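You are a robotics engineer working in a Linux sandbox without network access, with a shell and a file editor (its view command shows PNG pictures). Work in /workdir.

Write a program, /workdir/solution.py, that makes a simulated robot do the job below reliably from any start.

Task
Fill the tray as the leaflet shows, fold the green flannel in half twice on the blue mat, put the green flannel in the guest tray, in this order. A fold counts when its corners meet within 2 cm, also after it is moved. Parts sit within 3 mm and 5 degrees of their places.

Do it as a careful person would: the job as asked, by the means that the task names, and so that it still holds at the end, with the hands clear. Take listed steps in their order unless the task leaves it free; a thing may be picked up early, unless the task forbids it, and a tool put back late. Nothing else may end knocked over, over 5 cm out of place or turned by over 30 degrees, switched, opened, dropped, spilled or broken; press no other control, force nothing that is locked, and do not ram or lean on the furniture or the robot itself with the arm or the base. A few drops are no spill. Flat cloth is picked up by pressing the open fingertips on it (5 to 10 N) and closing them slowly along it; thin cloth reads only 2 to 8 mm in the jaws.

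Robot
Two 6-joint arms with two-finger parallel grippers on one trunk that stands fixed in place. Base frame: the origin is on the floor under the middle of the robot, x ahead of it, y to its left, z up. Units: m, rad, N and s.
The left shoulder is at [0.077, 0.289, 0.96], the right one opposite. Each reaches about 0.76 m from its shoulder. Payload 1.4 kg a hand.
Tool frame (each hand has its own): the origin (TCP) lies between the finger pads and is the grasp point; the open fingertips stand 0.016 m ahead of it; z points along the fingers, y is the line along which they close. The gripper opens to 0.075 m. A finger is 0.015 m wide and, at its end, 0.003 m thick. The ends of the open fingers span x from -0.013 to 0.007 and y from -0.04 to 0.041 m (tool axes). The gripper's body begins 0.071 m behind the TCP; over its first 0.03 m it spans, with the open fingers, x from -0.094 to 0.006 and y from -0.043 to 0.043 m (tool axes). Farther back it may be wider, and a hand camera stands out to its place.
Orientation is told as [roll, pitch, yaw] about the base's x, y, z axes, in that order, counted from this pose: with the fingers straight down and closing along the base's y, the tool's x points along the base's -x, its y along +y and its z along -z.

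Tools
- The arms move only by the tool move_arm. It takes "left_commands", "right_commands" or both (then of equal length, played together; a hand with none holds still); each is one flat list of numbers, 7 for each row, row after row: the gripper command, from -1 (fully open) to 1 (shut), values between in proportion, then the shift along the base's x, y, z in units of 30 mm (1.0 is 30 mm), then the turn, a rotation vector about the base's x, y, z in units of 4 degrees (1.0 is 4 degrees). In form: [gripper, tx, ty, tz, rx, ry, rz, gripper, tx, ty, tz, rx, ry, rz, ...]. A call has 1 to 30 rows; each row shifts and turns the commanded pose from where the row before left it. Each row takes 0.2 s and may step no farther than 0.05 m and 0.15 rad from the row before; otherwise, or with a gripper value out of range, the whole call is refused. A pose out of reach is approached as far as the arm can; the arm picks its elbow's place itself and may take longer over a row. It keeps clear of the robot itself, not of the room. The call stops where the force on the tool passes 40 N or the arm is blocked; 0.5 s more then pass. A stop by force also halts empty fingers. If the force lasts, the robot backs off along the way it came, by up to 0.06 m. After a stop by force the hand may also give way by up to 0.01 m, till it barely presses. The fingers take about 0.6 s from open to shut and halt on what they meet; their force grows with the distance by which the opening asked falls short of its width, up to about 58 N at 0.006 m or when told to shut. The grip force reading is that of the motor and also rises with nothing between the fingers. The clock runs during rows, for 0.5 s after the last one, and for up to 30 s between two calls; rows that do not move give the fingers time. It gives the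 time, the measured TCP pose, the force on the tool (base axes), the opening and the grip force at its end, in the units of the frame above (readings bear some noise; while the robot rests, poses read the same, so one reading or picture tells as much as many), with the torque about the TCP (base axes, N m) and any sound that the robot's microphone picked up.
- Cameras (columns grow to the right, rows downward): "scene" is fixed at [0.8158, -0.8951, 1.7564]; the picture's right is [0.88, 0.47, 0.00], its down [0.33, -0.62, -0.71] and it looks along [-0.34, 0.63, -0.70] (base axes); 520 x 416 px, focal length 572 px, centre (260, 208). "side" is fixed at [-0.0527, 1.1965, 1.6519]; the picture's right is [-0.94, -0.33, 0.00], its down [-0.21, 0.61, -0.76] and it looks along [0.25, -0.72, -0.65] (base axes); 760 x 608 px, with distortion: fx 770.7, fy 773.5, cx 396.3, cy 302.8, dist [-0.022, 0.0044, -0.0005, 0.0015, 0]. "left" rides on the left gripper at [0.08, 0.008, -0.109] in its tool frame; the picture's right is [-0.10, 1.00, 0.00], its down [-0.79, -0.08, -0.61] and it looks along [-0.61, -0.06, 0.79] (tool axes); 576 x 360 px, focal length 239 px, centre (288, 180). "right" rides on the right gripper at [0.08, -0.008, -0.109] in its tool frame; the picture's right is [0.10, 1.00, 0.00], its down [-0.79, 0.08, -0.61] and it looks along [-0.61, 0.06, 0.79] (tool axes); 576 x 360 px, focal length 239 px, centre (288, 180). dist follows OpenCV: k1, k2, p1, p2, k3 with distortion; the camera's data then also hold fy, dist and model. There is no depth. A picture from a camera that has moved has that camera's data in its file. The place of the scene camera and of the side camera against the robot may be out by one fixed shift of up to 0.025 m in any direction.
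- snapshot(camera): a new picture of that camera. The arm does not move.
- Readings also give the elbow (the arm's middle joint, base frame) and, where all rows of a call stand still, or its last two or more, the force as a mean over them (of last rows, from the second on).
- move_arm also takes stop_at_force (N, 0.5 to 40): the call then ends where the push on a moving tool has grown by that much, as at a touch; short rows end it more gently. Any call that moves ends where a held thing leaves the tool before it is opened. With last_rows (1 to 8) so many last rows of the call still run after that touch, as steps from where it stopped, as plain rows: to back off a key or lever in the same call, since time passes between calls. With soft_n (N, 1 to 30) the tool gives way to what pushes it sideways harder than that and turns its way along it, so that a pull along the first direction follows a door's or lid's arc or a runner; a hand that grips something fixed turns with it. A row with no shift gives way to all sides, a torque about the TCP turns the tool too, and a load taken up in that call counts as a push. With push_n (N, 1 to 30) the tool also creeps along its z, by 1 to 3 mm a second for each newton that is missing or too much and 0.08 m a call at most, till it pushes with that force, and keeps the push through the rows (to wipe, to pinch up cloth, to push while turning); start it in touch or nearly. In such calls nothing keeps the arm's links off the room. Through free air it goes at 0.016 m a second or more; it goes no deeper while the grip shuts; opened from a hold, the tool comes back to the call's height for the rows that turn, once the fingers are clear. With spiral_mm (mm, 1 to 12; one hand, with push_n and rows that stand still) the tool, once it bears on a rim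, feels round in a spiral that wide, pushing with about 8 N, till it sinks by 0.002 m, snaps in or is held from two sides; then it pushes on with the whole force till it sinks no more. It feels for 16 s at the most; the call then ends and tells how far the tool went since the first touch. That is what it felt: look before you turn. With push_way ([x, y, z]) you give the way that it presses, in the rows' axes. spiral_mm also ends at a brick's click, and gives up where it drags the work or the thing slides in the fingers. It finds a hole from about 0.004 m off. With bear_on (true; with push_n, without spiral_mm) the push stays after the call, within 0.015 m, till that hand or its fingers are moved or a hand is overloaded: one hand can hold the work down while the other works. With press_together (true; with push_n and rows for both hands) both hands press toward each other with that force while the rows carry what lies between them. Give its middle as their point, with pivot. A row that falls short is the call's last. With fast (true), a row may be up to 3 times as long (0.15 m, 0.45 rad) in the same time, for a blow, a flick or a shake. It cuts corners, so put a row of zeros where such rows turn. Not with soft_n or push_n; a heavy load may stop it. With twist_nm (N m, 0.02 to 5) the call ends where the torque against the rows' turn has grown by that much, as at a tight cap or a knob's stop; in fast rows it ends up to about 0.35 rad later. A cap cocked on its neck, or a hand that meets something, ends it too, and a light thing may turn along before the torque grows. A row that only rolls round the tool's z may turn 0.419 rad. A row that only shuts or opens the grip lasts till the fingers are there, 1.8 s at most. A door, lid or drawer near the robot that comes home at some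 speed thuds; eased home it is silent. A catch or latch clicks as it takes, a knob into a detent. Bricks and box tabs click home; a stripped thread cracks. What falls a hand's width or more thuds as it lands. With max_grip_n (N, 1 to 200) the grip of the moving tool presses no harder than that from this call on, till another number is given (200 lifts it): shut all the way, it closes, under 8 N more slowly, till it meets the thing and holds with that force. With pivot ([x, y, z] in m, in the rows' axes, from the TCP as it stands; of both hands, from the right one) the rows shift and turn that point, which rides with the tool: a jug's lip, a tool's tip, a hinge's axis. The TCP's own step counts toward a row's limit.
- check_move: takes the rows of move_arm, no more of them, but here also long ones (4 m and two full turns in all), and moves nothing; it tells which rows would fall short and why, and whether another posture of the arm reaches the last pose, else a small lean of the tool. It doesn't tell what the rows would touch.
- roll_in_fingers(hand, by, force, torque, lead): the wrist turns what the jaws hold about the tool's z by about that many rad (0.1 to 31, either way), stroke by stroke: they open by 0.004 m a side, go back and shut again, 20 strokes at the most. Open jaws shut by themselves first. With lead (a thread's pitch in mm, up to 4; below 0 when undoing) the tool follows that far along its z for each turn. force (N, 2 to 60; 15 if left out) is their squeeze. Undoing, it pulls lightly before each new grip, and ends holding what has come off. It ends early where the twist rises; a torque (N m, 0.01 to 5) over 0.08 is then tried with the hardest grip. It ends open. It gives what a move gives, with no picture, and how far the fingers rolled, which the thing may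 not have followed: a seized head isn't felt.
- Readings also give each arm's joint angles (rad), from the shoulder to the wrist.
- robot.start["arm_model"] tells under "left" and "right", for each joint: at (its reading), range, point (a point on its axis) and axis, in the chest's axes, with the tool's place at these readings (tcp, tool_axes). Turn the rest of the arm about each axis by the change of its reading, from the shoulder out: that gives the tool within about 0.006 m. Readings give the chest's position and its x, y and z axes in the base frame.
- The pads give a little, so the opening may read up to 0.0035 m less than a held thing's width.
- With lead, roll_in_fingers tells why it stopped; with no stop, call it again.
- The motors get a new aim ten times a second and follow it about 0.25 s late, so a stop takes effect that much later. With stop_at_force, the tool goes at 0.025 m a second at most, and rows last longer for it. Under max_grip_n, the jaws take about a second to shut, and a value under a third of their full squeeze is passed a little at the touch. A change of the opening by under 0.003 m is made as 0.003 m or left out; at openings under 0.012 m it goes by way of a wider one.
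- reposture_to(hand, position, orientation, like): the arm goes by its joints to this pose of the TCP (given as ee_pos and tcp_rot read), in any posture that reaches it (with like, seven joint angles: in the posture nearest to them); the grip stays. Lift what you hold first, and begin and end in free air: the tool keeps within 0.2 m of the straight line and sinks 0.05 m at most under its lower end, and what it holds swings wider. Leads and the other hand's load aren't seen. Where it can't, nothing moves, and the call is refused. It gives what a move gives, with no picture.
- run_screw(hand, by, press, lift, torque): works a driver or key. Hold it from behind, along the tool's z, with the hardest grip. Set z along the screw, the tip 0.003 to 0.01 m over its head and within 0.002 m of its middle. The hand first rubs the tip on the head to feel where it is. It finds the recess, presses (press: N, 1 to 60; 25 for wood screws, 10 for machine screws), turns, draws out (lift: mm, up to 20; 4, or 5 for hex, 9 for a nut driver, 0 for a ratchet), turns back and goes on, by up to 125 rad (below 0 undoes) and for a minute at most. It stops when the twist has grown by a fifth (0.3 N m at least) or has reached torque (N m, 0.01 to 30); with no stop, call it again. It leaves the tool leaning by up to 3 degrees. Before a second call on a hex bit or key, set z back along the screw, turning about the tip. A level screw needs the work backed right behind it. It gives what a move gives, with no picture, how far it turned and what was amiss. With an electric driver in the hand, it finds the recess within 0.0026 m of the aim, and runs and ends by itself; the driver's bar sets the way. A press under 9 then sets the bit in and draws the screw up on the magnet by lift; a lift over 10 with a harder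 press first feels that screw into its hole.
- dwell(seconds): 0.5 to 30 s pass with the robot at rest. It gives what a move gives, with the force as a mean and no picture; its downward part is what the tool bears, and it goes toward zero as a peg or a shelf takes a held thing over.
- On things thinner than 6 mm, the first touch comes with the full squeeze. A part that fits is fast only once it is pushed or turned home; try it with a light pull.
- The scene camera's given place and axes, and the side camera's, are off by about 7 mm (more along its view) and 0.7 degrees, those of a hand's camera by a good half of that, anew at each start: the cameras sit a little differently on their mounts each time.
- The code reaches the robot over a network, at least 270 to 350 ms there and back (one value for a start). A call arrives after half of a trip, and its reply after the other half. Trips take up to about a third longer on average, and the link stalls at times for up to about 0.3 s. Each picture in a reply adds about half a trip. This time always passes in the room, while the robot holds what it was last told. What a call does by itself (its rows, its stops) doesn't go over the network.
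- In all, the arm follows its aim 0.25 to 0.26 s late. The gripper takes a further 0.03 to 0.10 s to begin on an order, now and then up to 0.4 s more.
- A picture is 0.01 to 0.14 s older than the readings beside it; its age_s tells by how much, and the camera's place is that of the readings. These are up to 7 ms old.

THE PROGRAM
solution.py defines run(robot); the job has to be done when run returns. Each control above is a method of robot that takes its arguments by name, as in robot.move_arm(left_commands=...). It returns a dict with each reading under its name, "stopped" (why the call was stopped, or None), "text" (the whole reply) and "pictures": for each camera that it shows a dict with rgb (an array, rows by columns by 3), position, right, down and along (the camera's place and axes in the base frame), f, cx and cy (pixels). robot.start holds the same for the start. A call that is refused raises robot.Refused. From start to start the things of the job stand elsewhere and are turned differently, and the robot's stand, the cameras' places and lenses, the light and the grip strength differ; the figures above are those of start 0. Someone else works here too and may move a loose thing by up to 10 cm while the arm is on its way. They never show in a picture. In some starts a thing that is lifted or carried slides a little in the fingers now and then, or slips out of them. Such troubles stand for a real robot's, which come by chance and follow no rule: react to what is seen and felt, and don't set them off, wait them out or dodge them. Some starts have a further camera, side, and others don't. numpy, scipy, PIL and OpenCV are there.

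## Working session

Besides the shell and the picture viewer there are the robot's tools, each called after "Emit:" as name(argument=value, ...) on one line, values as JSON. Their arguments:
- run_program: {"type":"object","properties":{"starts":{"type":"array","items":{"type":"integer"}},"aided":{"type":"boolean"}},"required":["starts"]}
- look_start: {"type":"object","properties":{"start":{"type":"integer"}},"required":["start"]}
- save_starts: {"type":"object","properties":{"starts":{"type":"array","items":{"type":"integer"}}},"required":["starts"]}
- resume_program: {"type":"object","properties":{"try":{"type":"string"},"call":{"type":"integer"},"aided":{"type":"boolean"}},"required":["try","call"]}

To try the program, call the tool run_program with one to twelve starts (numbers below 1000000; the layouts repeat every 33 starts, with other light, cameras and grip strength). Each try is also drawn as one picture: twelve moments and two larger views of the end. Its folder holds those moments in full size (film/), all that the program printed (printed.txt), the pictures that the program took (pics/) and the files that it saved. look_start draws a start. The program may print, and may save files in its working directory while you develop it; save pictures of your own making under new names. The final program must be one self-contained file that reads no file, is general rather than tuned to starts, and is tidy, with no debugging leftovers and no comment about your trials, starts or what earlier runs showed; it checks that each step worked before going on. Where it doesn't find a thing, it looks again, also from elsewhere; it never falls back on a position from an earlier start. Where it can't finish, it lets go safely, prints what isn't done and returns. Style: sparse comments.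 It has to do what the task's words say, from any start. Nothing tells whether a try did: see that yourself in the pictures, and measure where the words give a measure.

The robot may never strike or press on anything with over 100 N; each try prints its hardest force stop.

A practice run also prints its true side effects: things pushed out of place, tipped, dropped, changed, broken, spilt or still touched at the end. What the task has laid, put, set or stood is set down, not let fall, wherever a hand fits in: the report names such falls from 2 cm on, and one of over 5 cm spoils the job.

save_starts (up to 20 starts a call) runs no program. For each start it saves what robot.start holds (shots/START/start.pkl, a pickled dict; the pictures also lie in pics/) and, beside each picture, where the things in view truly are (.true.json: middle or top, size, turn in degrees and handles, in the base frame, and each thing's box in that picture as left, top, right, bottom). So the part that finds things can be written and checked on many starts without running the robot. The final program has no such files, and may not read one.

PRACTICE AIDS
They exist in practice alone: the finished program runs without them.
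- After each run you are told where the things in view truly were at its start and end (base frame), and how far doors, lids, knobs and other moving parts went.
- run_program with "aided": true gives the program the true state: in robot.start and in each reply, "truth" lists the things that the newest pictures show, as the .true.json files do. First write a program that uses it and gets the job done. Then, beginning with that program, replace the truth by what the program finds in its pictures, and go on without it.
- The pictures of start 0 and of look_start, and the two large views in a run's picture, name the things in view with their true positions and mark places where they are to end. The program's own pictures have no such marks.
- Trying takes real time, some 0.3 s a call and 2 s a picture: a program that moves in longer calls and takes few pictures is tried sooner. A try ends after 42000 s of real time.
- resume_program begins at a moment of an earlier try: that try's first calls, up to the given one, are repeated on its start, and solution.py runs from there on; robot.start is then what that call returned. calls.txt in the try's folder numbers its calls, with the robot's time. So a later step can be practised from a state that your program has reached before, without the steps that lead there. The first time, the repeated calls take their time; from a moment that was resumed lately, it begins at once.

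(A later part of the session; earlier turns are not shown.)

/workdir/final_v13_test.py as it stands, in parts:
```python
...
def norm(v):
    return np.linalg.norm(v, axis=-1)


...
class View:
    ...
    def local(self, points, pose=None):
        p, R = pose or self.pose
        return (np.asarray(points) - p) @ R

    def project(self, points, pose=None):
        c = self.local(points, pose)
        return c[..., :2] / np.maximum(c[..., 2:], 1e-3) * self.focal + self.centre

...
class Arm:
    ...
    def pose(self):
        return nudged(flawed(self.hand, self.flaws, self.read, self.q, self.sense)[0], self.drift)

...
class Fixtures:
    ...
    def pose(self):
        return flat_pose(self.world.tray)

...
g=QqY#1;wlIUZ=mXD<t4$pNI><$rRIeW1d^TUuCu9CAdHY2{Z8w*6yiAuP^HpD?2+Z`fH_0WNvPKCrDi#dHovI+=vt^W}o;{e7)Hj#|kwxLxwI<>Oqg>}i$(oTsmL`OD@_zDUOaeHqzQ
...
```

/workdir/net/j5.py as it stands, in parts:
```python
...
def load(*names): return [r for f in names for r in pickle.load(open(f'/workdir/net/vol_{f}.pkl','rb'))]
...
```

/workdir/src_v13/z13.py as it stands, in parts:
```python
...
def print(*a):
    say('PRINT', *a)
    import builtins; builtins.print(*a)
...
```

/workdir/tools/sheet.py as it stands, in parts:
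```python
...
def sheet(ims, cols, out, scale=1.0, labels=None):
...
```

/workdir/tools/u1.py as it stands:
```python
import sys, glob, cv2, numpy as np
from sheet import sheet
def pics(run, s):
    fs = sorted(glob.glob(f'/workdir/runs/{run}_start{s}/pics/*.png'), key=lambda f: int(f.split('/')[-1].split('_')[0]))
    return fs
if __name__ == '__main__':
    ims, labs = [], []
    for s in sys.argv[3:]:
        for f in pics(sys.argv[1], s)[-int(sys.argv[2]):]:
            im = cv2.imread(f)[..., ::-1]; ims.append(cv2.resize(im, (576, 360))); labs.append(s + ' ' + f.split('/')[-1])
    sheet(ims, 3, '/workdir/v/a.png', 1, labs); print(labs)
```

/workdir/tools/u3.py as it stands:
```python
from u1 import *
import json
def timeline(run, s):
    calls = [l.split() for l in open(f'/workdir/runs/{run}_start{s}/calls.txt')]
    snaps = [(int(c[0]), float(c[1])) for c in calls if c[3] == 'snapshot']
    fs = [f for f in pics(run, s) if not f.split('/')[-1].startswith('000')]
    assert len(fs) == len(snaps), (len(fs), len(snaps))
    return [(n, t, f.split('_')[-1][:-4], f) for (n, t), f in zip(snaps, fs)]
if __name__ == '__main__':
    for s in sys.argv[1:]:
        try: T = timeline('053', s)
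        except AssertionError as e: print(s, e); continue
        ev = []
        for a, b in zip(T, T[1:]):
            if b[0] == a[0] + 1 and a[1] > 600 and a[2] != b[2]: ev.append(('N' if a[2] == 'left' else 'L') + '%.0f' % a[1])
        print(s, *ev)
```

Emit:
run_program(starts=[232,235,238,239,241,244,247,250,253,256,259,262], aided=false)

```text
start 232: the program ran to its end; ended at 691 s after 318 calls; force stops 0; side effects: none; picture: runs/058_start232/film.png
truly, at the start (base frame, m): green mini bottle middle [0.536, -0.273, 0.781], turned -89.0 degrees; orange mini bottle middle [0.63, -0.428, 0.781], turned -82.0 degrees; pink mini bottle middle [0.675, -0.314, 0.781], turned 114.0 degrees; mini toothpaste middle [0.674, -0.256, 0.782], turned -103.0 degrees; teal dish middle [0.369, -0.289, 0.749], turned 71.0 degrees; lilac soap middle [0.467, -0.291, 0.751], turned -112.0 degrees; china pot middle [0.523, -0.386, 0.762], turned 83.0 degrees; red votive candle middle [0.706, -0.375, 0.754], turned -124.0 degrees; bamboo lid middle [0.424, -0.379, 0.753], turned 77.0 degrees; green flannel middle [0.526, 0.249, 0.764], its own corners [[0.609, 0.267, 0.748], [0.528, 0.223, 0.743], [0.589, 0.216, 0.75], [0.437, 0.372, 0.743]], 21% lying open; blue mat top [0.53, 0.325, 0.74], turned 90.0 degrees; guest tray top [0.448, -0.1, 0.748], turned -90.0 degrees; guest tray middle [0.505, -0.1, 0.754], turned -90.0 degrees
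truly, at the end (base frame, m): green mini bottle middle [0.645, -0.021, 0.789], turned -59.0 degrees; orange mini bottle middle [0.645, -0.073, 0.789], turned -51.0 degrees; pink mini bottle middle [0.644, -0.125, 0.789], turned 115.0 degrees; mini toothpaste middle [0.645, -0.177, 0.794], turned -90.0 degrees; teal dish middle [0.369, -0.289, 0.749], turned 71.0 degrees; lilac soap middle [0.467, -0.291, 0.751], turned -112.0 degrees; china pot middle [0.632, -0.289, 0.764], turned 79.0 degrees; red votive candle middle [0.706, -0.375, 0.754], turned -124.0 degrees; bamboo lid middle [0.424, -0.379, 0.753], turned 77.0 degrees; green flannel middle [0.526, 0.249, 0.764], its own corners [[0.609, 0.267, 0.748], [0.528, 0.223, 0.743], [0.589, 0.216, 0.75], [0.437, 0.372, 0.743]], 21% lying open; blue mat top [0.53, 0.325, 0.74], turned 90.0 degrees; guest tray top [0.448, -0.1, 0.748], turned -90.0 degrees; folded pink t-shirt middle [0.496, 0.711, 0.79], turned -90.0 degrees; folded cream t-shirt middle [0.499, 0.704, 0.77], turned -89.0 degrees; folded blue t-shirt middle [0.503, 0.708, 0.75], turned -91.0 degrees; blue bath cup middle [0.375, 0.865, 0.756], turned 90.0 degrees
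Tray: the pot could not be put in its place.
Tray: the pot could not be put in its place.
Tray: the pot could not be put in its place.
Not done: the pot is not in its place; the dish is not in its place; the candle is not in its place; the soap is not in its place; the lid is not in its place; the flannel is not folded; the flannel is not in the tray.

start 235: the program ran to its end; ended at 3629 s after 1536 calls; force stops 2, the hardest at 40 N; side effects: none; picture: runs/058_start235/film.png
truly, at the start (base frame, m): green mini bottle middle [0.486, -0.259, 0.781], turned 156.0 degrees; orange mini bottle middle [0.667, -0.344, 0.781], turned 94.0 degrees; pink mini bottle middle [0.305, -0.247, 0.781], turned -176.0 degrees; mini toothpaste middle [0.657, -0.404, 0.782], turned -177.0 degrees; teal dish middle [0.395, -0.266, 0.749], turned 89.0 degrees; lilac soap middle [0.43, -0.352, 0.751], turned 29.0 degrees; china pot middle [0.601, -0.32, 0.762], turned 166.0 degrees; red votive candle middle [0.512, -0.409, 0.754], turned 168.0 degrees; bamboo lid middle [0.345, -0.372, 0.753], turned -112.0 degrees; green flannel middle [0.526, 0.157, 0.764], its own corners [[0.612, 0.175, 0.749], [0.527, 0.133, 0.743], [0.583, 0.119, 0.752], [0.439, 0.28, 0.743]], 21% lying open; blue mat top [0.48, 0.325, 0.74], turned 90.0 degrees; guest tray top [0.398, -0.1, 0.748], turned -90.0 degrees; guest tray middle [0.455, -0.1, 0.754], turned -90.0 degrees
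truly, at the end (base frame, m): green mini bottle middle [0.595, -0.022, 0.789], turned -173.0 degrees; orange mini bottle middle [0.593, -0.075, 0.789], turned 125.0 degrees; pink mini bottle middle [0.595, -0.125, 0.789], turned -161.0 degrees; mini toothpaste middle [0.595, -0.179, 0.794], turned 90.0 degrees; teal dish middle [0.537, -0.052, 0.769], turned 90.0 degrees; lilac soap middle [0.537, -0.052, 0.776], turned 90.0 degrees; china pot middle [0.536, -0.155, 0.776], turned 170.0 degrees; red votive candle middle [0.536, -0.153, 0.773], turned -176.0 degrees; bamboo lid middle [0.536, -0.155, 0.806], turned -82.0 degrees; green flannel middle [0.39, -0.109, 0.76], its own corners [[0.309, -0.041, 0.756], [0.313, -0.037, 0.751], [0.318, -0.041, 0.768], [0.303, -0.04, 0.762]], 27% lying open; blue mat top [0.48, 0.325, 0.74], turned 90.0 degrees; guest tray top [0.398, -0.1, 0.748], turned -90.0 degrees; folded pink t-shirt middle [0.446, 0.711, 0.79], turned -90.0 degrees; folded cream t-shirt middle [0.449, 0.704, 0.77], turned -89.0 degrees; folded blue t-shirt middle [0.453, 0.708, 0.75], turned -91.0 degrees; blue bath cup middle [0.325, 0.865, 0.756], turned 90.0 degrees
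Done.

start 238: the program ran to its end; ended at 2572 s after 1181 calls; force stops 0; side effects: none; picture: runs/058_start238/film.png
truly, at the start (base frame, m): green mini bottle middle [0.667, -0.256, 0.781], turned -39.0 degrees; orange mini bottle middle [0.58, -0.226, 0.781], turned 162.0 degrees; pink mini bottle middle [0.5, -0.282, 0.781], turned -25.0 degrees; mini toothpaste middle [0.609, -0.151, 0.782], turned -127.0 degrees; teal dish middle [0.317, -0.202, 0.749], turned -65.0 degrees; lilac soap middle [0.429, -0.175, 0.751], turned -160.0 degrees; china pot middle [0.425, -0.293, 0.762], turned 87.0 degrees; red votive candle middle [0.537, -0.146, 0.754], turned 8.0 degrees; bamboo lid middle [0.326, -0.327, 0.753], turned 17.0 degrees; green flannel middle [0.475, 0.352, 0.765], its own corners [[0.537, 0.399, 0.766], [0.483, 0.331, 0.743], [0.54, 0.358, 0.756], [0.369, 0.447, 0.743]], 23% lying open; blue mat top [0.48, 0.425, 0.74], turned 90.0 degrees; guest tray top [0.398, 0.0, 0.748], turned -90.0 degrees; guest tray middle [0.455, 0.0, 0.754], turned -90.0 degrees
truly, at the end (base frame, m): green mini bottle middle [0.595, 0.079, 0.789], turned -39.0 degrees; orange mini bottle middle [0.594, 0.027, 0.789], turned 133.0 degrees; pink mini bottle middle [0.595, -0.025, 0.789], turned -9.0 degrees; mini toothpaste middle [0.595, -0.078, 0.794], turned -92.0 degrees; teal dish middle [0.535, 0.048, 0.769], turned -90.0 degrees; lilac soap middle [0.536, 0.049, 0.776], turned -90.0 degrees; china pot middle [0.535, -0.055, 0.776], turned 101.0 degrees; red votive candle middle [0.536, -0.053, 0.773], turned 8.0 degrees; bamboo lid middle [0.535, -0.054, 0.806], turned 48.0 degrees; green flannel middle [0.393, 0.001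, 0.763], its own corners [[0.32, 0.075, 0.751], [0.31, 0.064, 0.756], [0.34, 0.011, 0.762], [0.322, 0.068, 0.763]], 25% lying open; blue mat top [0.48, 0.425, 0.74], turned 90.0 degrees; folded pink t-shirt middle [0.446, 0.811, 0.79], turned -90.0 degrees; folded cream t-shirt middle [0.449, 0.804, 0.77], turned -89.0 degrees; folded blue t-shirt middle [0.453, 0.808, 0.75], turned -91.0 degrees
Done.

start 239: the program ran to its end; ended at 3681 s after 1458 calls; force stops 0; side effects: none; picture: runs/058_start239/film.png
truly, at the start (base frame, m): green mini bottle middle [0.576, -0.099, 0.781], turned 129.0 degrees; orange mini bottle middle [0.567, -0.234, 0.781], turned 175.0 degrees; pink mini bottle middle [0.504, -0.212, 0.781], turned -125.0 degrees; mini toothpaste middle [0.449, -0.225, 0.782], turned 65.0 degrees; teal dish middle [0.34, -0.16, 0.749], turned -84.0 degrees; lilac soap middle [0.415, -0.109, 0.751], turned -78.0 degrees; china pot middle [0.495, -0.107, 0.762], turned 149.0 degrees; red votive candle middle [0.587, -0.168, 0.754], turned -28.0 degrees; bamboo lid middle [0.38, -0.256, 0.753], turned 78.0 degrees; green flannel middle [0.451, 0.326, 0.764], its own corners [[0.553, 0.374, 0.744], [0.45, 0.294, 0.743], [0.499, 0.268, 0.744], [0.374, 0.46, 0.743]], 24% lying open; blue mat top [0.48, 0.475, 0.74], turned 90.0 degrees; guest tray top [0.398, 0.05, 0.748], turned -90.0 degrees; guest tray middle [0.455, 0.05, 0.754], turned -90.0 degrees
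truly, at the end (base frame, m): green mini bottle middle [0.593, 0.129, 0.789], turned 159.0 degrees; orange mini bottle middle [0.595, 0.077, 0.789], turned 146.0 degrees; pink mini bottle middle [0.593, 0.023, 0.789], turned 161.0 degrees; mini toothpaste middle [0.593, -0.026, 0.794], turned 91.0 degrees; teal dish middle [0.535, 0.1, 0.769], turned -90.0 degrees; lilac soap middle [0.536, 0.099, 0.776], turned -90.0 degrees; china pot middle [0.537, -0.005, 0.776], turned 135.0 degrees; red votive candle middle [0.536, -0.004, 0.773], turned -31.0 degrees; bamboo lid middle [0.536, -0.005, 0.806], turned 93.0 degrees; green flannel middle [0.395, 0.049, 0.76], its own corners [[0.315, 0.123, 0.762], [0.325, 0.12, 0.769], [0.328, 0.13, 0.751], [0.316, 0.125, 0.756]], 25% lying open; blue mat top [0.48, 0.475, 0.74], turned 90.0 degrees; guest tray top [0.398, 0.05, 0.748], turned -90.0 degrees; folded pink t-shirt middle [0.445, 0.861, 0.79], turned -90.0 degrees; folded cream t-shirt middle [0.449, 0.854, 0.77], turned -89.0 degrees; folded blue t-shirt middle [0.452, 0.858, 0.75], turned -91.0 degrees
Flannel: the lower half does not lie flat; trying again.
Done.

start 241: the program ran to its end; ended at 1157 s after 570 calls; force stops 1, the hardest at 43 N; side effects: none; picture: runs/058_start241/film.png
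truly, at the start (base frame, m): green mini bottle middle [0.602, -0.315, 0.781], turned -179.0 degrees; orange mini bottle middle [0.531, -0.282, 0.781], turned 100.0 degrees; pink mini bottle middle [0.293, -0.266, 0.781], turned -176.0 degrees; mini toothpaste middle [0.406, -0.165, 0.782], turned 78.0 degrees; teal dish middle [0.247, -0.172, 0.749], turned -66.0 degrees; lilac soap middle [0.341, -0.172, 0.751], turned -158.0 degrees; china pot middle [0.466, -0.261, 0.762], turned -29.0 degrees; red votive candle middle [0.521, -0.183, 0.754], turned 86.0 degrees; bamboo lid middle [0.228, -0.276, 0.753], turned -104.0 degrees; green flannel middle [0.469, 0.302, 0.764], its own corners [[0.552, 0.327, 0.744], [0.474, 0.277, 0.743], [0.534, 0.274, 0.76], [0.375, 0.419, 0.745]], 21% lying open; blue mat top [0.43, 0.425, 0.74], turned 90.0 degrees; guest tray top [0.348, 0.0, 0.748], turned -90.0 degrees; guest tray middle [0.405, 0.0, 0.754], turned -90.0 degrees
truly, at the end (base frame, m): green mini bottle middle [0.543, 0.078, 0.789], turned -134.0 degrees; orange mini bottle middle [0.545, 0.027, 0.789], turned 145.0 degrees; pink mini bottle middle [0.544, -0.026, 0.789], turned 139.0 degrees; mini toothpaste middle [0.544, -0.077, 0.794], turned 91.0 degrees; teal dish middle [0.485, 0.05, 0.769], turned 90.0 degrees; lilac soap middle [0.488, 0.044, 0.776], turned -90.0 degrees; china pot middle [0.486, -0.055, 0.776], turned -29.0 degrees; red votive candle middle [0.485, -0.056, 0.773], turned 72.0 degrees; bamboo lid middle [0.486, -0.055, 0.806], turned -59.0 degrees; green flannel middle [0.34, -0.003, 0.76], its own corners [[0.267, 0.071, 0.762], [0.262, 0.077, 0.754], [0.275, 0.082, 0.751], [0.275, 0.072, 0.769]], 27% lying open; blue mat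 top [0.43, 0.425, 0.74], turned 90.0 degrees; guest tray top [0.348, 0.0, 0.748], turned -90.0 degrees; folded pink t-shirt middle [0.396, 0.811, 0.79], turned -90.0 degrees; folded cream t-shirt middle [0.399, 0.804, 0.77], turned -89.0 degrees; folded blue t-shirt middle [0.403, 0.808, 0.75], turned -91.0 degrees
Done.

start 244: the program ran to its end; ended at 3726 s after 1492 calls; force stops 0; side effects: none; picture: runs/058_start244/film.png
truly, at the start (base frame, m): green mini bottle middle [0.488, -0.256, 0.781], turned -69.0 degrees; orange mini bottle middle [0.558, -0.349, 0.781], turned 58.0 degrees; pink mini bottle middle [0.65, -0.319, 0.781], turned 6.0 degrees; mini toothpaste middle [0.643, -0.375, 0.782], turned 177.0 degrees; teal dish middle [0.397, -0.277, 0.749], turned -149.0 degrees; lilac soap middle [0.649, -0.258, 0.751], turned 170.0 degrees; china pot middle [0.472, -0.384, 0.762], turned -154.0 degrees; red votive candle middle [0.547, -0.27, 0.754], turned 103.0 degrees; bamboo lid middle [0.37, -0.378, 0.753], turned -172.0 degrees; green flannel middle [0.568, 0.205, 0.764], its own corners [[0.653, 0.219, 0.745], [0.57, 0.179, 0.743], [0.625, 0.158, 0.752], [0.48, 0.327, 0.743]], 22% lying open; blue mat top [0.53, 0.325, 0.74], turned 90.0 degrees; guest tray top [0.448, -0.1, 0.748], turned -90.0 degrees; guest tray middle [0.505, -0.1, 0.754], turned -90.0 degrees
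truly, at the end (base frame, m): green mini bottle middle [0.644, -0.021, 0.789], turned -38.0 degrees; orange mini bottle middle [0.645, -0.073, 0.789], turned 73.0 degrees; pink mini bottle middle [0.643, -0.127, 0.789], turned 37.0 degrees; mini toothpaste middle [0.644, -0.178, 0.794], turned -89.0 degrees; teal dish middle [0.586, -0.052, 0.769], turned -90.0 degrees; lilac soap middle [0.585, -0.052, 0.776], turned 91.0 degrees; china pot middle [0.587, -0.155, 0.776], turned -124.0 degrees; bamboo lid middle [0.586, -0.154, 0.806], turned -138.0 degrees; green flannel middle [0.446, -0.107, 0.763], its own corners [[0.366, -0.039, 0.751], [0.365, -0.035, 0.757], [0.374, -0.031, 0.763], [0.377, -0.033, 0.773]], 25% lying open; blue mat top [0.53, 0.325, 0.74], turned 90.0 degrees; guest tray top [0.448, -0.1, 0.748], turned -90.0 degrees; folded pink t-shirt middle [0.496, 0.711, 0.79], turned -90.0 degrees; folded cream t-shirt middle [0.499, 0.704, 0.77], turned -89.0 degrees; folded blue t-shirt middle [0.503, 0.708, 0.75], turned -91.0 degrees; blue bath cup middle [0.375, 0.865, 0.756], turned 90.0 degrees
Done.

start 247: the program ran to its end; ended at 4632 s after 1879 calls; force stops 1, the hardest at 40 N; side effects: none; picture: runs/058_start247/film.png
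truly, at the start (base frame, m): green mini bottle middle [0.665, -0.198, 0.781], turned -11.0 degrees; orange mini bottle middle [0.459, -0.217, 0.781], turned -73.0 degrees; pink mini bottle middle [0.529, -0.358, 0.781], turned 8.0 degrees; mini toothpaste middle [0.636, -0.28, 0.782], turned 115.0 degrees; teal dish middle [0.329, -0.25, 0.749], turned 60.0 degrees; lilac soap middle [0.573, -0.291, 0.751], turned -118.0 degrees; china pot middle [0.426, -0.31, 0.762], turned -31.0 degrees; red votive candle middle [0.527, -0.209, 0.754], turned 121.0 degrees; bamboo lid middle [0.304, -0.346, 0.753], turned 65.0 degrees; green flannel middle [0.431, 0.221, 0.765], its own corners [[0.492, 0.326, 0.744], [0.439, 0.199, 0.743], [0.502, 0.232, 0.753], [0.319, 0.308, 0.743]], 24% lying open; blue mat top [0.48, 0.375, 0.74], turned 90.0 degrees; guest tray top [0.398, -0.05, 0.748], turned -90.0 degrees; guest tray middle [0.455, -0.05, 0.754], turned -90.0 degrees
truly, at the end (base frame, m): green mini bottle middle [0.593, 0.027, 0.789], turned 4.0 degrees; orange mini bottle middle [0.595, -0.025, 0.789], turned -44.0 degrees; pink mini bottle middle [0.595, -0.075, 0.789], turned 53.0 degrees; mini toothpaste middle [0.593, -0.127, 0.794], turned 90.0 degrees; teal dish middle [0.535, -0.001, 0.769], turned 90.0 degrees; lilac soap middle [0.537, -0.002, 0.776], turned -90.0 degrees; china pot middle [0.537, -0.105, 0.776], turned -31.0 degrees; red votive candle middle [0.536, -0.104, 0.773], turned 106.0 degrees; bamboo lid middle [0.537, -0.104, 0.806], turned 94.0 degrees; green flannel middle [0.393, -0.053, 0.761], its own corners [[0.319, 0.021, 0.766], [0.322, 0.019, 0.772], [0.328, 0.033, 0.751], [0.314, 0.024, 0.758]], 27% lying open; blue mat top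 [0.48, 0.375, 0.74], turned 90.0 degrees; guest tray top [0.398, -0.05, 0.748], turned -90.0 degrees; folded pink t-shirt middle [0.446, 0.761, 0.79], turned -90.0 degrees; folded cream t-shirt middle [0.449, 0.754, 0.77], turned -89.0 degrees; folded blue t-shirt middle [0.453, 0.758, 0.75], turned -91.0 degrees; blue bath cup middle [0.325, 0.915, 0.756], turned 90.0 degrees
Flannel: the flannel is not in the fingers; trying again.
Done.

start 250: the program ran to its end; ended at 2081 s after 905 calls; force stops 0; side effects: none; picture: runs/058_start250/film.png
truly, at the start (base frame, m): green mini bottle middle [0.356, -0.378, 0.781], turned 49.0 degrees; orange mini bottle middle [0.526, -0.308, 0.781], turned -173.0 degrees; pink mini bottle middle [0.415, -0.385, 0.781], turned -98.0 degrees; mini toothpaste middle [0.541, -0.244, 0.782], turned -72.0 degrees; teal dish middle [0.312, -0.28, 0.749], turned -98.0 degrees; lilac soap middle [0.439, -0.316, 0.751], turned -93.0 degrees; china pot middle [0.615, -0.345, 0.762], turned -156.0 degrees; red votive candle middle [0.444, -0.247, 0.754], turned 174.0 degrees; bamboo lid middle [0.516, -0.367, 0.753], turned -84.0 degrees; green flannel middle [0.422, 0.2, 0.763], its own corners [[0.506, 0.278, 0.743], [0.437, 0.168, 0.743], [0.488, 0.17, 0.753], [0.308, 0.301, 0.743]], 24% lying open; blue mat top [0.48, 0.325, 0.74], turned 90.0 degrees; guest tray top [0.398, -0.1, 0.748], turned -90.0 degrees; guest tray middle [0.455, -0.1, 0.754], turned -90.0 degrees
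truly, at the end (base frame, m): green mini bottle middle [0.594, -0.021, 0.789], turned 93.0 degrees; orange mini bottle middle [0.595, -0.073, 0.789], turned -128.0 degrees; pink mini bottle middle [0.595, -0.125, 0.789], turned -68.0 degrees; mini toothpaste middle [0.593, -0.177, 0.794], turned -91.0 degrees; teal dish middle [0.537, -0.051, 0.769], turned -90.0 degrees; lilac soap middle [0.536, -0.052, 0.776], turned -91.0 degrees; china pot middle [0.536, -0.156, 0.776], turned -141.0 degrees; red votive candle middle [0.536, -0.156, 0.773], turned 131.0 degrees; bamboo lid middle [0.535, -0.155, 0.806], turned -51.0 degrees; green flannel middle [0.398, -0.112, 0.761], its own corners [[0.329, -0.041, 0.762], [0.315, -0.036, 0.758], [0.328, -0.03, 0.751], [0.322, -0.044, 0.767]], 27% lying open; blue mat top [0.48, 0.325, 0.74], turned 90.0 degrees; guest tray top [0.398, -0.1, 0.748], turned -90.0 degrees; folded pink t-shirt middle [0.446, 0.711, 0.79], turned -90.0 degrees; folded cream t-shirt middle [0.449, 0.704, 0.77], turned -89.0 degrees; folded blue t-shirt middle [0.453, 0.708, 0.75], turned -91.0 degrees
Flannel: no corner of the flannel came free; trying again.
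Done.

start 253: the program ran to its end; ended at 1554 s after 716 calls; force stops 1, the hardest at 40 N; side effects: none; picture: runs/058_start253/film.png
truly, at the start (base frame, m): green mini bottle middle [0.544, -0.213, 0.781], turned 59.0 degrees; orange mini bottle middle [0.599, -0.148, 0.781], turned 68.0 degrees; pink mini bottle middle [0.406, -0.265, 0.781], turned 96.0 degrees; mini toothpaste middle [0.576, -0.307, 0.782], turned 98.0 degrees; teal dish middle [0.284, -0.2, 0.749], turned 0.0 degrees; lilac soap middle [0.362, -0.179, 0.751], turned -92.0 degrees; china pot middle [0.34, -0.272, 0.762], turned 89.0 degrees; red votive candle middle [0.505, -0.157, 0.754], turned 0.0 degrees; bamboo lid middle [0.25, -0.289, 0.753], turned -119.0 degrees; green flannel middle [0.479, 0.306, 0.763], its own corners [[0.586, 0.361, 0.744], [0.484, 0.273, 0.743], [0.542, 0.254, 0.744], [0.408, 0.443, 0.743]], 25% lying open; blue mat top [0.43, 0.425, 0.74], turned 90.0 degrees; guest tray top [0.348, 0.0, 0.748], turned -90.0 degrees; guest tray middle [0.405, 0.0, 0.754], turned -90.0 degrees
truly, at the end (base frame, m): green mini bottle middle [0.544, 0.079, 0.789], turned 105.0 degrees; orange mini bottle middle [0.544, 0.027, 0.789], turned 98.0 degrees; pink mini bottle middle [0.545, -0.025, 0.789], turned 125.0 degrees; mini toothpaste middle [0.544, -0.077, 0.794], turned 92.0 degrees; teal dish middle [0.486, 0.049, 0.769], turned 90.0 degrees; lilac soap middle [0.488, 0.044, 0.776], turned -90.0 degrees; china pot middle [0.486, -0.055, 0.776], turned 89.0 degrees; red votive candle middle [0.485, -0.055, 0.773], turned -29.0 degrees; bamboo lid middle [0.487, -0.056, 0.806], turned -149.0 degrees; green flannel middle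 [0.346, -0.003, 0.76], its own corners [[0.268, 0.075, 0.757], [0.274, 0.075, 0.751], [0.282, 0.073, 0.772], [0.265, 0.071, 0.766]], 26% lying open; blue mat top [0.43, 0.425, 0.74], turned 90.0 degrees; guest tray top [0.348, 0.0, 0.748], turned -90.0 degrees; folded pink t-shirt middle [0.396, 0.811, 0.79], turned -90.0 degrees; folded cream t-shirt middle [0.399, 0.804, 0.77], turned -89.0 degrees; folded blue t-shirt middle [0.403, 0.808, 0.75], turned -91.0 degrees
Done.

start 256: the program ran to its end; ended at 2406 s after 999 calls; force stops 1, the hardest at 40 N; side effects: none; picture: runs/058_start256/film.png
truly, at the start (base frame, m): green mini bottle middle [0.598, -0.312, 0.781], turned 60.0 degrees; orange mini bottle middle [0.533, -0.313, 0.781], turned 141.0 degrees; pink mini bottle middle [0.541, -0.38, 0.781], turned -144.0 degrees; mini toothpaste middle [0.623, -0.227, 0.782], turned -175.0 degrees; teal dish middle [0.316, -0.258, 0.749], turned -95.0 degrees; lilac soap middle [0.43, -0.279, 0.751], turned 3.0 degrees; china pot middle [0.408, -0.338, 0.762], turned 92.0 degrees; red votive candle middle [0.553, -0.231, 0.754], turned -21.0 degrees; bamboo lid middle [0.331, -0.378, 0.753], turned -46.0 degrees; green flannel middle [0.511, 0.299, 0.764], its own corners [[0.586, 0.33, 0.756], [0.523, 0.265, 0.743], [0.576, 0.266, 0.75], [0.396, 0.397, 0.743]], 22% lying open; blue mat top [0.48, 0.375, 0.74], turned 90.0 degrees; guest tray top [0.398, -0.05, 0.748], turned -90.0 degrees; guest tray middle [0.455, -0.05, 0.754], turned -90.0 degrees
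truly, at the end (base frame, m): green mini bottle middle [0.594, 0.029, 0.789], turned 106.0 degrees; orange mini bottle middle [0.594, -0.023, 0.789], turned -174.0 degrees; pink mini bottle middle [0.595, -0.075, 0.789], turned -114.0 degrees; mini toothpaste middle [0.595, -0.128, 0.794], turned 90.0 degrees; teal dish middle [0.536, 0.0, 0.769], turned -90.0 degrees; lilac soap middle [0.535, -0.001, 0.776], turned -89.0 degrees; china pot middle [0.536, -0.105, 0.776], turned 90.0 degrees; red votive candle middle [0.535, -0.104, 0.773], turned -36.0 degrees; bamboo lid middle [0.536, -0.105, 0.806], turned -16.0 degrees; green flannel middle [0.395, -0.053, 0.761], its own corners [[0.306, 0.005, 0.758], [0.314, 0.013, 0.751], [0.322, 0.012, 0.771], [0.31, 0.006, 0.765]], 26% lying open; blue mat top [0.48, 0.375, 0.74], turned 90.0 degrees; guest tray top [0.398, -0.05, 0.748], turned -90.0 degrees; folded pink t-shirt middle [0.446, 0.761, 0.79], turned -90.0 degrees; folded cream t-shirt middle [0.449, 0.754, 0.77], turned -89.0 degrees; folded blue t-shirt middle [0.453, 0.758, 0.75], turned -91.0 degrees
Flannel: no corner of the flannel came free; trying again.
Done.

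start 259: the program ran to its end; ended at 5370 s after 2052 calls; force stops 0; side effects: none; picture: runs/058_start259/film.png
truly, at the start (base frame, m): green mini bottle middle [0.446, -0.373, 0.781], turned 179.0 degrees; orange mini bottle middle [0.712, -0.323, 0.781], turned 106.0 degrees; pink mini bottle middle [0.58, -0.302, 0.781], turned -31.0 degrees; mini toothpaste middle [0.64, -0.375, 0.782], turned 83.0 degrees; teal dish middle [0.364, -0.229, 0.749], turned -63.0 degrees; lilac soap middle [0.518, -0.217, 0.751], turned -134.0 degrees; china pot middle [0.486, -0.309, 0.762], turned 143.0 degrees; red votive candle middle [0.646, -0.299, 0.754], turned 99.0 degrees; bamboo lid middle [0.355, -0.334, 0.753], turned 92.0 degrees; green flannel middle [0.602, 0.266, 0.761], its own corners [[0.706, 0.307, 0.744], [0.604, 0.227, 0.742], [0.665, 0.197, 0.746], [0.526, 0.403, 0.743]], 26% lying open; blue mat top [0.53, 0.375, 0.74], turned 90.0 degrees; guest tray top [0.448, -0.05, 0.748], turned -90.0 degrees; guest tray middle [0.505, -0.05, 0.754], turned -90.0 degrees
truly, at the end (base frame, m): green mini bottle middle [0.645, 0.029, 0.789], turned -136.0 degrees; orange mini bottle middle [0.643, -0.025, 0.789], turned 121.0 degrees; pink mini bottle middle [0.644, -0.075, 0.789], turned -31.0 degrees; mini toothpaste middle [0.645, -0.127, 0.794], turned 90.0 degrees; teal dish middle [0.586, -0.001, 0.769], turned -89.0 degrees; lilac soap middle [0.586, -0.001, 0.776], turned -90.0 degrees; china pot middle [0.586, -0.105, 0.776], turned -161.0 degrees; red votive candle middle [0.585, -0.107, 0.773], turned 114.0 degrees; bamboo lid middle [0.586, -0.105, 0.806], turned 107.0 degrees; green flannel middle [0.442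, -0.066, 0.761], its own corners [[0.365, -0.003, 0.775], [0.351, -0.003, 0.761], [0.357, -0.008, 0.756], [0.357, -0.012, 0.751]], 26% lying open; blue mat top [0.53, 0.375, 0.74], turned 90.0 degrees; guest tray top [0.448, -0.05, 0.748], turned -90.0 degrees; folded pink t-shirt middle [0.496, 0.761, 0.79], turned -90.0 degrees; folded cream t-shirt middle [0.499, 0.754, 0.77], turned -89.0 degrees; folded blue t-shirt middle [0.503, 0.758, 0.75], turned -91.0 degrees
Flannel: the lower half does not lie flat; trying again.
Done.

start 262: the program ran to its end; ended at 2816 s after 1180 calls; force stops 1, the hardest at 40 N; side effects: none; picture: runs/058_start262/film.png
truly, at the start (base frame, m): green mini bottle middle [0.588, -0.173, 0.781], turned -10.0 degrees; orange mini bottle middle [0.545, -0.077, 0.781], turned 97.0 degrees; pink mini bottle middle [0.664, -0.101, 0.781], turned 84.0 degrees; mini toothpaste middle [0.676, 0.07, 0.782], turned 18.0 degrees; teal dish middle [0.339, -0.072, 0.749], turned -15.0 degrees; lilac soap middle [0.489, -0.175, 0.751], turned 145.0 degrees; china pot middle [0.479, -0.091, 0.762], turned -15.0 degrees; red votive candle middle [0.599, -0.119, 0.754], turned -83.0 degrees; bamboo lid middle [0.319, -0.154, 0.753], turned -102.0 degrees; green flannel middle [0.427, 0.426, 0.763], its own corners [[0.511, 0.504, 0.744], [0.443, 0.394, 0.743], [0.493, 0.394, 0.751], [0.313, 0.527, 0.743]], 24% lying open; blue mat top [0.48, 0.525, 0.74], turned 90.0 degrees; guest tray top [0.398, 0.1, 0.748], turned -90.0 degrees; guest tray middle [0.455, 0.1, 0.754], turned -90.0 degrees
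truly, at the end (base frame, m): green mini bottle middle [0.595, 0.179, 0.789], turned 31.0 degrees; orange mini bottle middle [0.593, 0.127, 0.789], turned 142.0 degrees; pink mini bottle middle [0.593, 0.074, 0.789], turned 38.0 degrees; mini toothpaste middle [0.593, 0.023, 0.794], turned -91.0 degrees; teal dish middle [0.537, 0.15, 0.769], turned 90.0 degrees; lilac soap middle [0.538, 0.149, 0.776], turned -92.0 degrees; china pot middle [0.537, 0.044, 0.776], turned 0.0 degrees; red votive candle middle [0.538, 0.044, 0.773], turned -69.0 degrees; bamboo lid middle [0.536, 0.045, 0.806], turned -72.0 degrees; green flannel middle [0.392, 0.094, 0.76], its own corners [[0.32, 0.164, 0.757], [0.317, 0.169, 0.752], [0.333, 0.174, 0.769], [0.319, 0.18, 0.761]], 27% lying open; blue mat top [0.48, 0.525, 0.74], turned 90.0 degrees; guest tray top [0.398, 0.1, 0.748], turned -90.0 degrees
Done.
```

```bash
cd /workdir
cd tools; cat > w7.py <<'E'
# crops around a world point in all hand pictures that see it: w7.py RUN start x y z size lo hi
from u3 import *
use('kin', 'cam')
run, s = sys.argv[1:3]; P = np.array(list(map(float, sys.argv[3:6]))); size, lo, hi = map(float, sys.argv[6:9]); ims, labs = [], []
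for n, t, c, f in timeline(run, s):
    if not lo <= t <= hi or c not in ('left', 'right'): continue
    d = json.load(open(f[:-4] + '.json')); d['rgb'] = cv2.imread(f)[..., ::-1]; v = View(d)
    uv = v.project(P[None])[0]
    if v.local(P[None])[0, 2] < .03 or not (10 < uv[0] < 566 and 10 < uv[1] < 350): continue
    N = 200; g = (np.dstack(np.meshgrid(np.arange(N), np.arange(N))) - N / 2) * size / N
    pts = P + np.dstack([-g[..., 1], -g[..., 0], 0 * g[..., 0]])
    ims.append(cv2.remap(d['rgb'], v.project(pts).astype(np.float32), None, cv2.INTER_CUBIC)); labs.append('%s %d %.0f d%.2f' % (c[0], n, t, norm(P - v.pose[0])))
sheet(ims, 9, '/workdir/v/%s.png' % (sys.argv[9] if len(sys.argv) > 9 else 'a'), 1, labs); print(len(ims))
E
python w7.py 058 241 .486 .048 .78 .15 430 1200 a; python w7.py 058 253 .486 .048 .78 .15 430 1600 b; python - <<'E'
from u3 import *
for s in ('241', '253'):
    T = timeline('058', s); print(s, *['%s%d:%.0f' % (c[0], n, t) for n, t, c, f in T if t > 430])
E
```

```text
241 r245:436 r247:441 r250:449 r253:453 r256:457 r261:463 r263:465 r266:475 r270:480 r283:499 r285:503 l288:514 l290:518 r293:528 r296:532 r299:536 r303:542 r305:544 r307:548 r311:552 r327:576 r329:581 r332:590 r334:595 l337:605 l340:609 l343:613 l350:622 l352:625 l354:630 l358:635 l373:657 l375:661 r378:672 r380:676 l383:689 l386:693 l389:697 l393:702 l395:705 l397:710 l401:714 l414:734 l416:738 l419:748 l421:753 r424:763 r426:767 l430:776 l432:779 l434:783 r445:817 l460:871 l462:873 l464:878 l477:916 l479:919 l481:923 l489:953 r490:954 r500:983 l501:984 l509:1004 l511:1007 l513:1011 r521:1032 l528:1055 l530:1059 r533:1070 r535:1074 r537:1078 r539:1081 r542:1092 l557:1133 l559:1137 l561:1140 l563:1143 l565:1146 l567:1149
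253 r239:438 r242:442 r245:446 r249:452 r251:454 r253:458 r257:463 r272:486 r274:490 r277:500 r279:504 l282:515 l285:520 l288:523 l294:531 l296:533 l298:539 l302:544 l315:564 l317:568 r320:578 r322:583 r325:592 r328:597 r331:601 r335:606 r337:608 r339:612 r343:617 r356:637 r358:642 r361:651 r363:655 r366:663 r369:668 r372:671 r377:678 r379:680 r381:685 r385:690 r396:708 r398:712 l401:722 l403:727 l406:737 l409:741 l412:745 l420:756 l422:758 l424:760 l428:764 l444:788 l446:792 r449:803 r451:807 r454:818 r457:822 r460:826 r464:832 r466:835 r468:840 r472:845 r485:867 r487:871 l490:881 l492:886 r495:896 r497:900 l501:909 l503:912 l505:916 r516:952 r518:954 r530:1003 r542:1050 l557:1098 l559:1100 l561:1105 l574:1148 l576:1150 l578:1155 r592:1199 l607:1251 l609:1254 l611:1258 l624:1297 l626:1300 l628:1304 l636:1339 r637:1340 r647:1380 l648:1380 l656:1401 l658:1404 l660:1408 r668:1430 l675:1452 l677:1456 r680:1466 r682:1472 r684:1475 r686:1478 r689:1490 l703:1530 l705:1534 l707:1537 l709:1540 l711:1543 l713:1546Traceback (most recent call last):
  File "/workdir/tools/w7.py", line 3, in <module>
    use('kin', 'cam')
    ^^^
NameError: name 'use' is not defined
Traceback (most recent call last):
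  File "/workdir/tools/w7.py", line 3, in <module>
    use('kin', 'cam')
    ^^^
NameError: name 'use' is not defined
```

View /workdir/v/a.png

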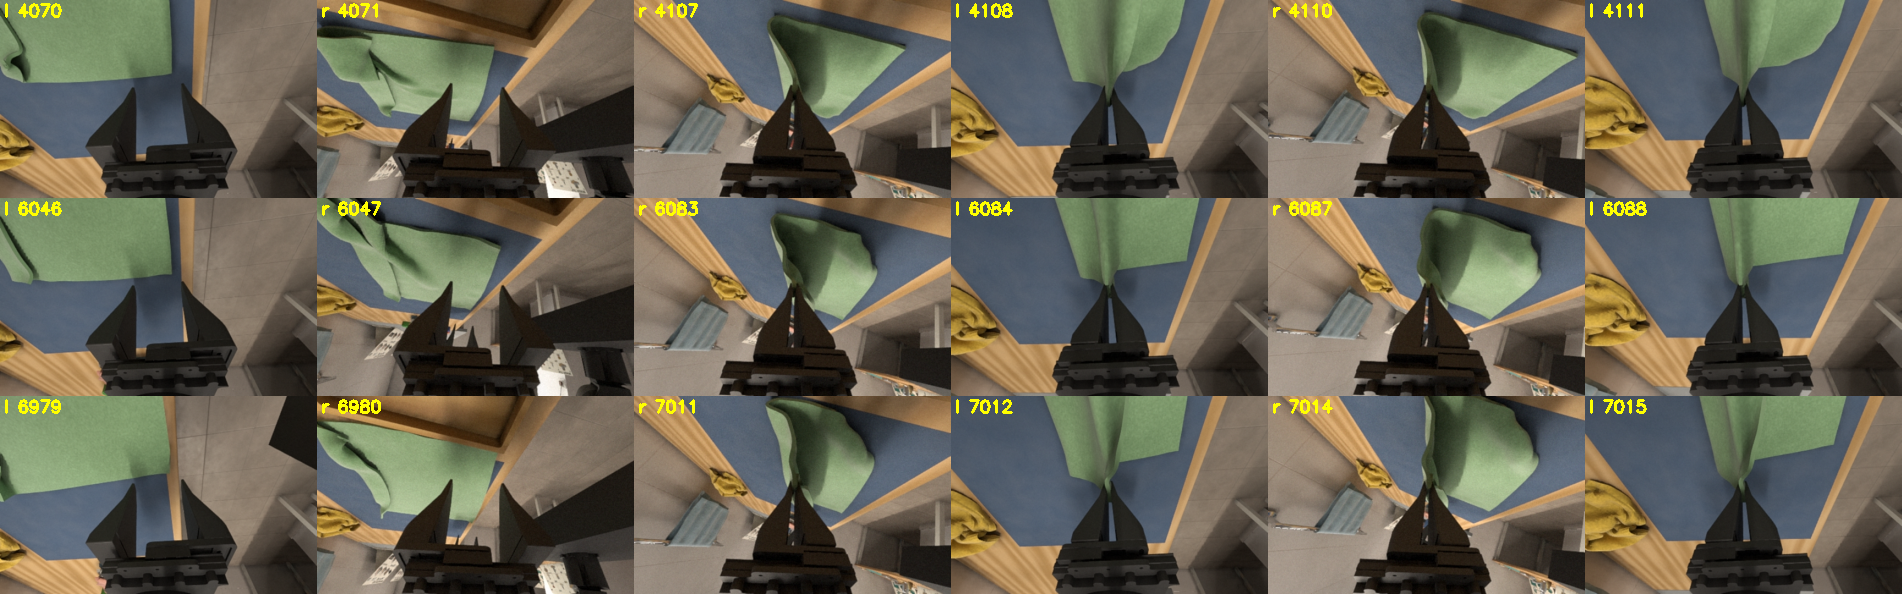

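```bash
cd /workdir/tools; sed -i 's/^from u3 import \*/from env import *\nfrom u3 import */' w7.py; python w7.py 058 241 .486 .048 .78 .15 650 1200 a; python w7.py 058 253 .486 .048 .78 .15 780 1600 b; python -c "
import cv2,numpy as np
cv2.imwrite('/workdir/v/a.png',np.vstack([cv2.imread('/workdir/v/%s.png'%k) for k in 'ab']))"
```

```text
22
33
```

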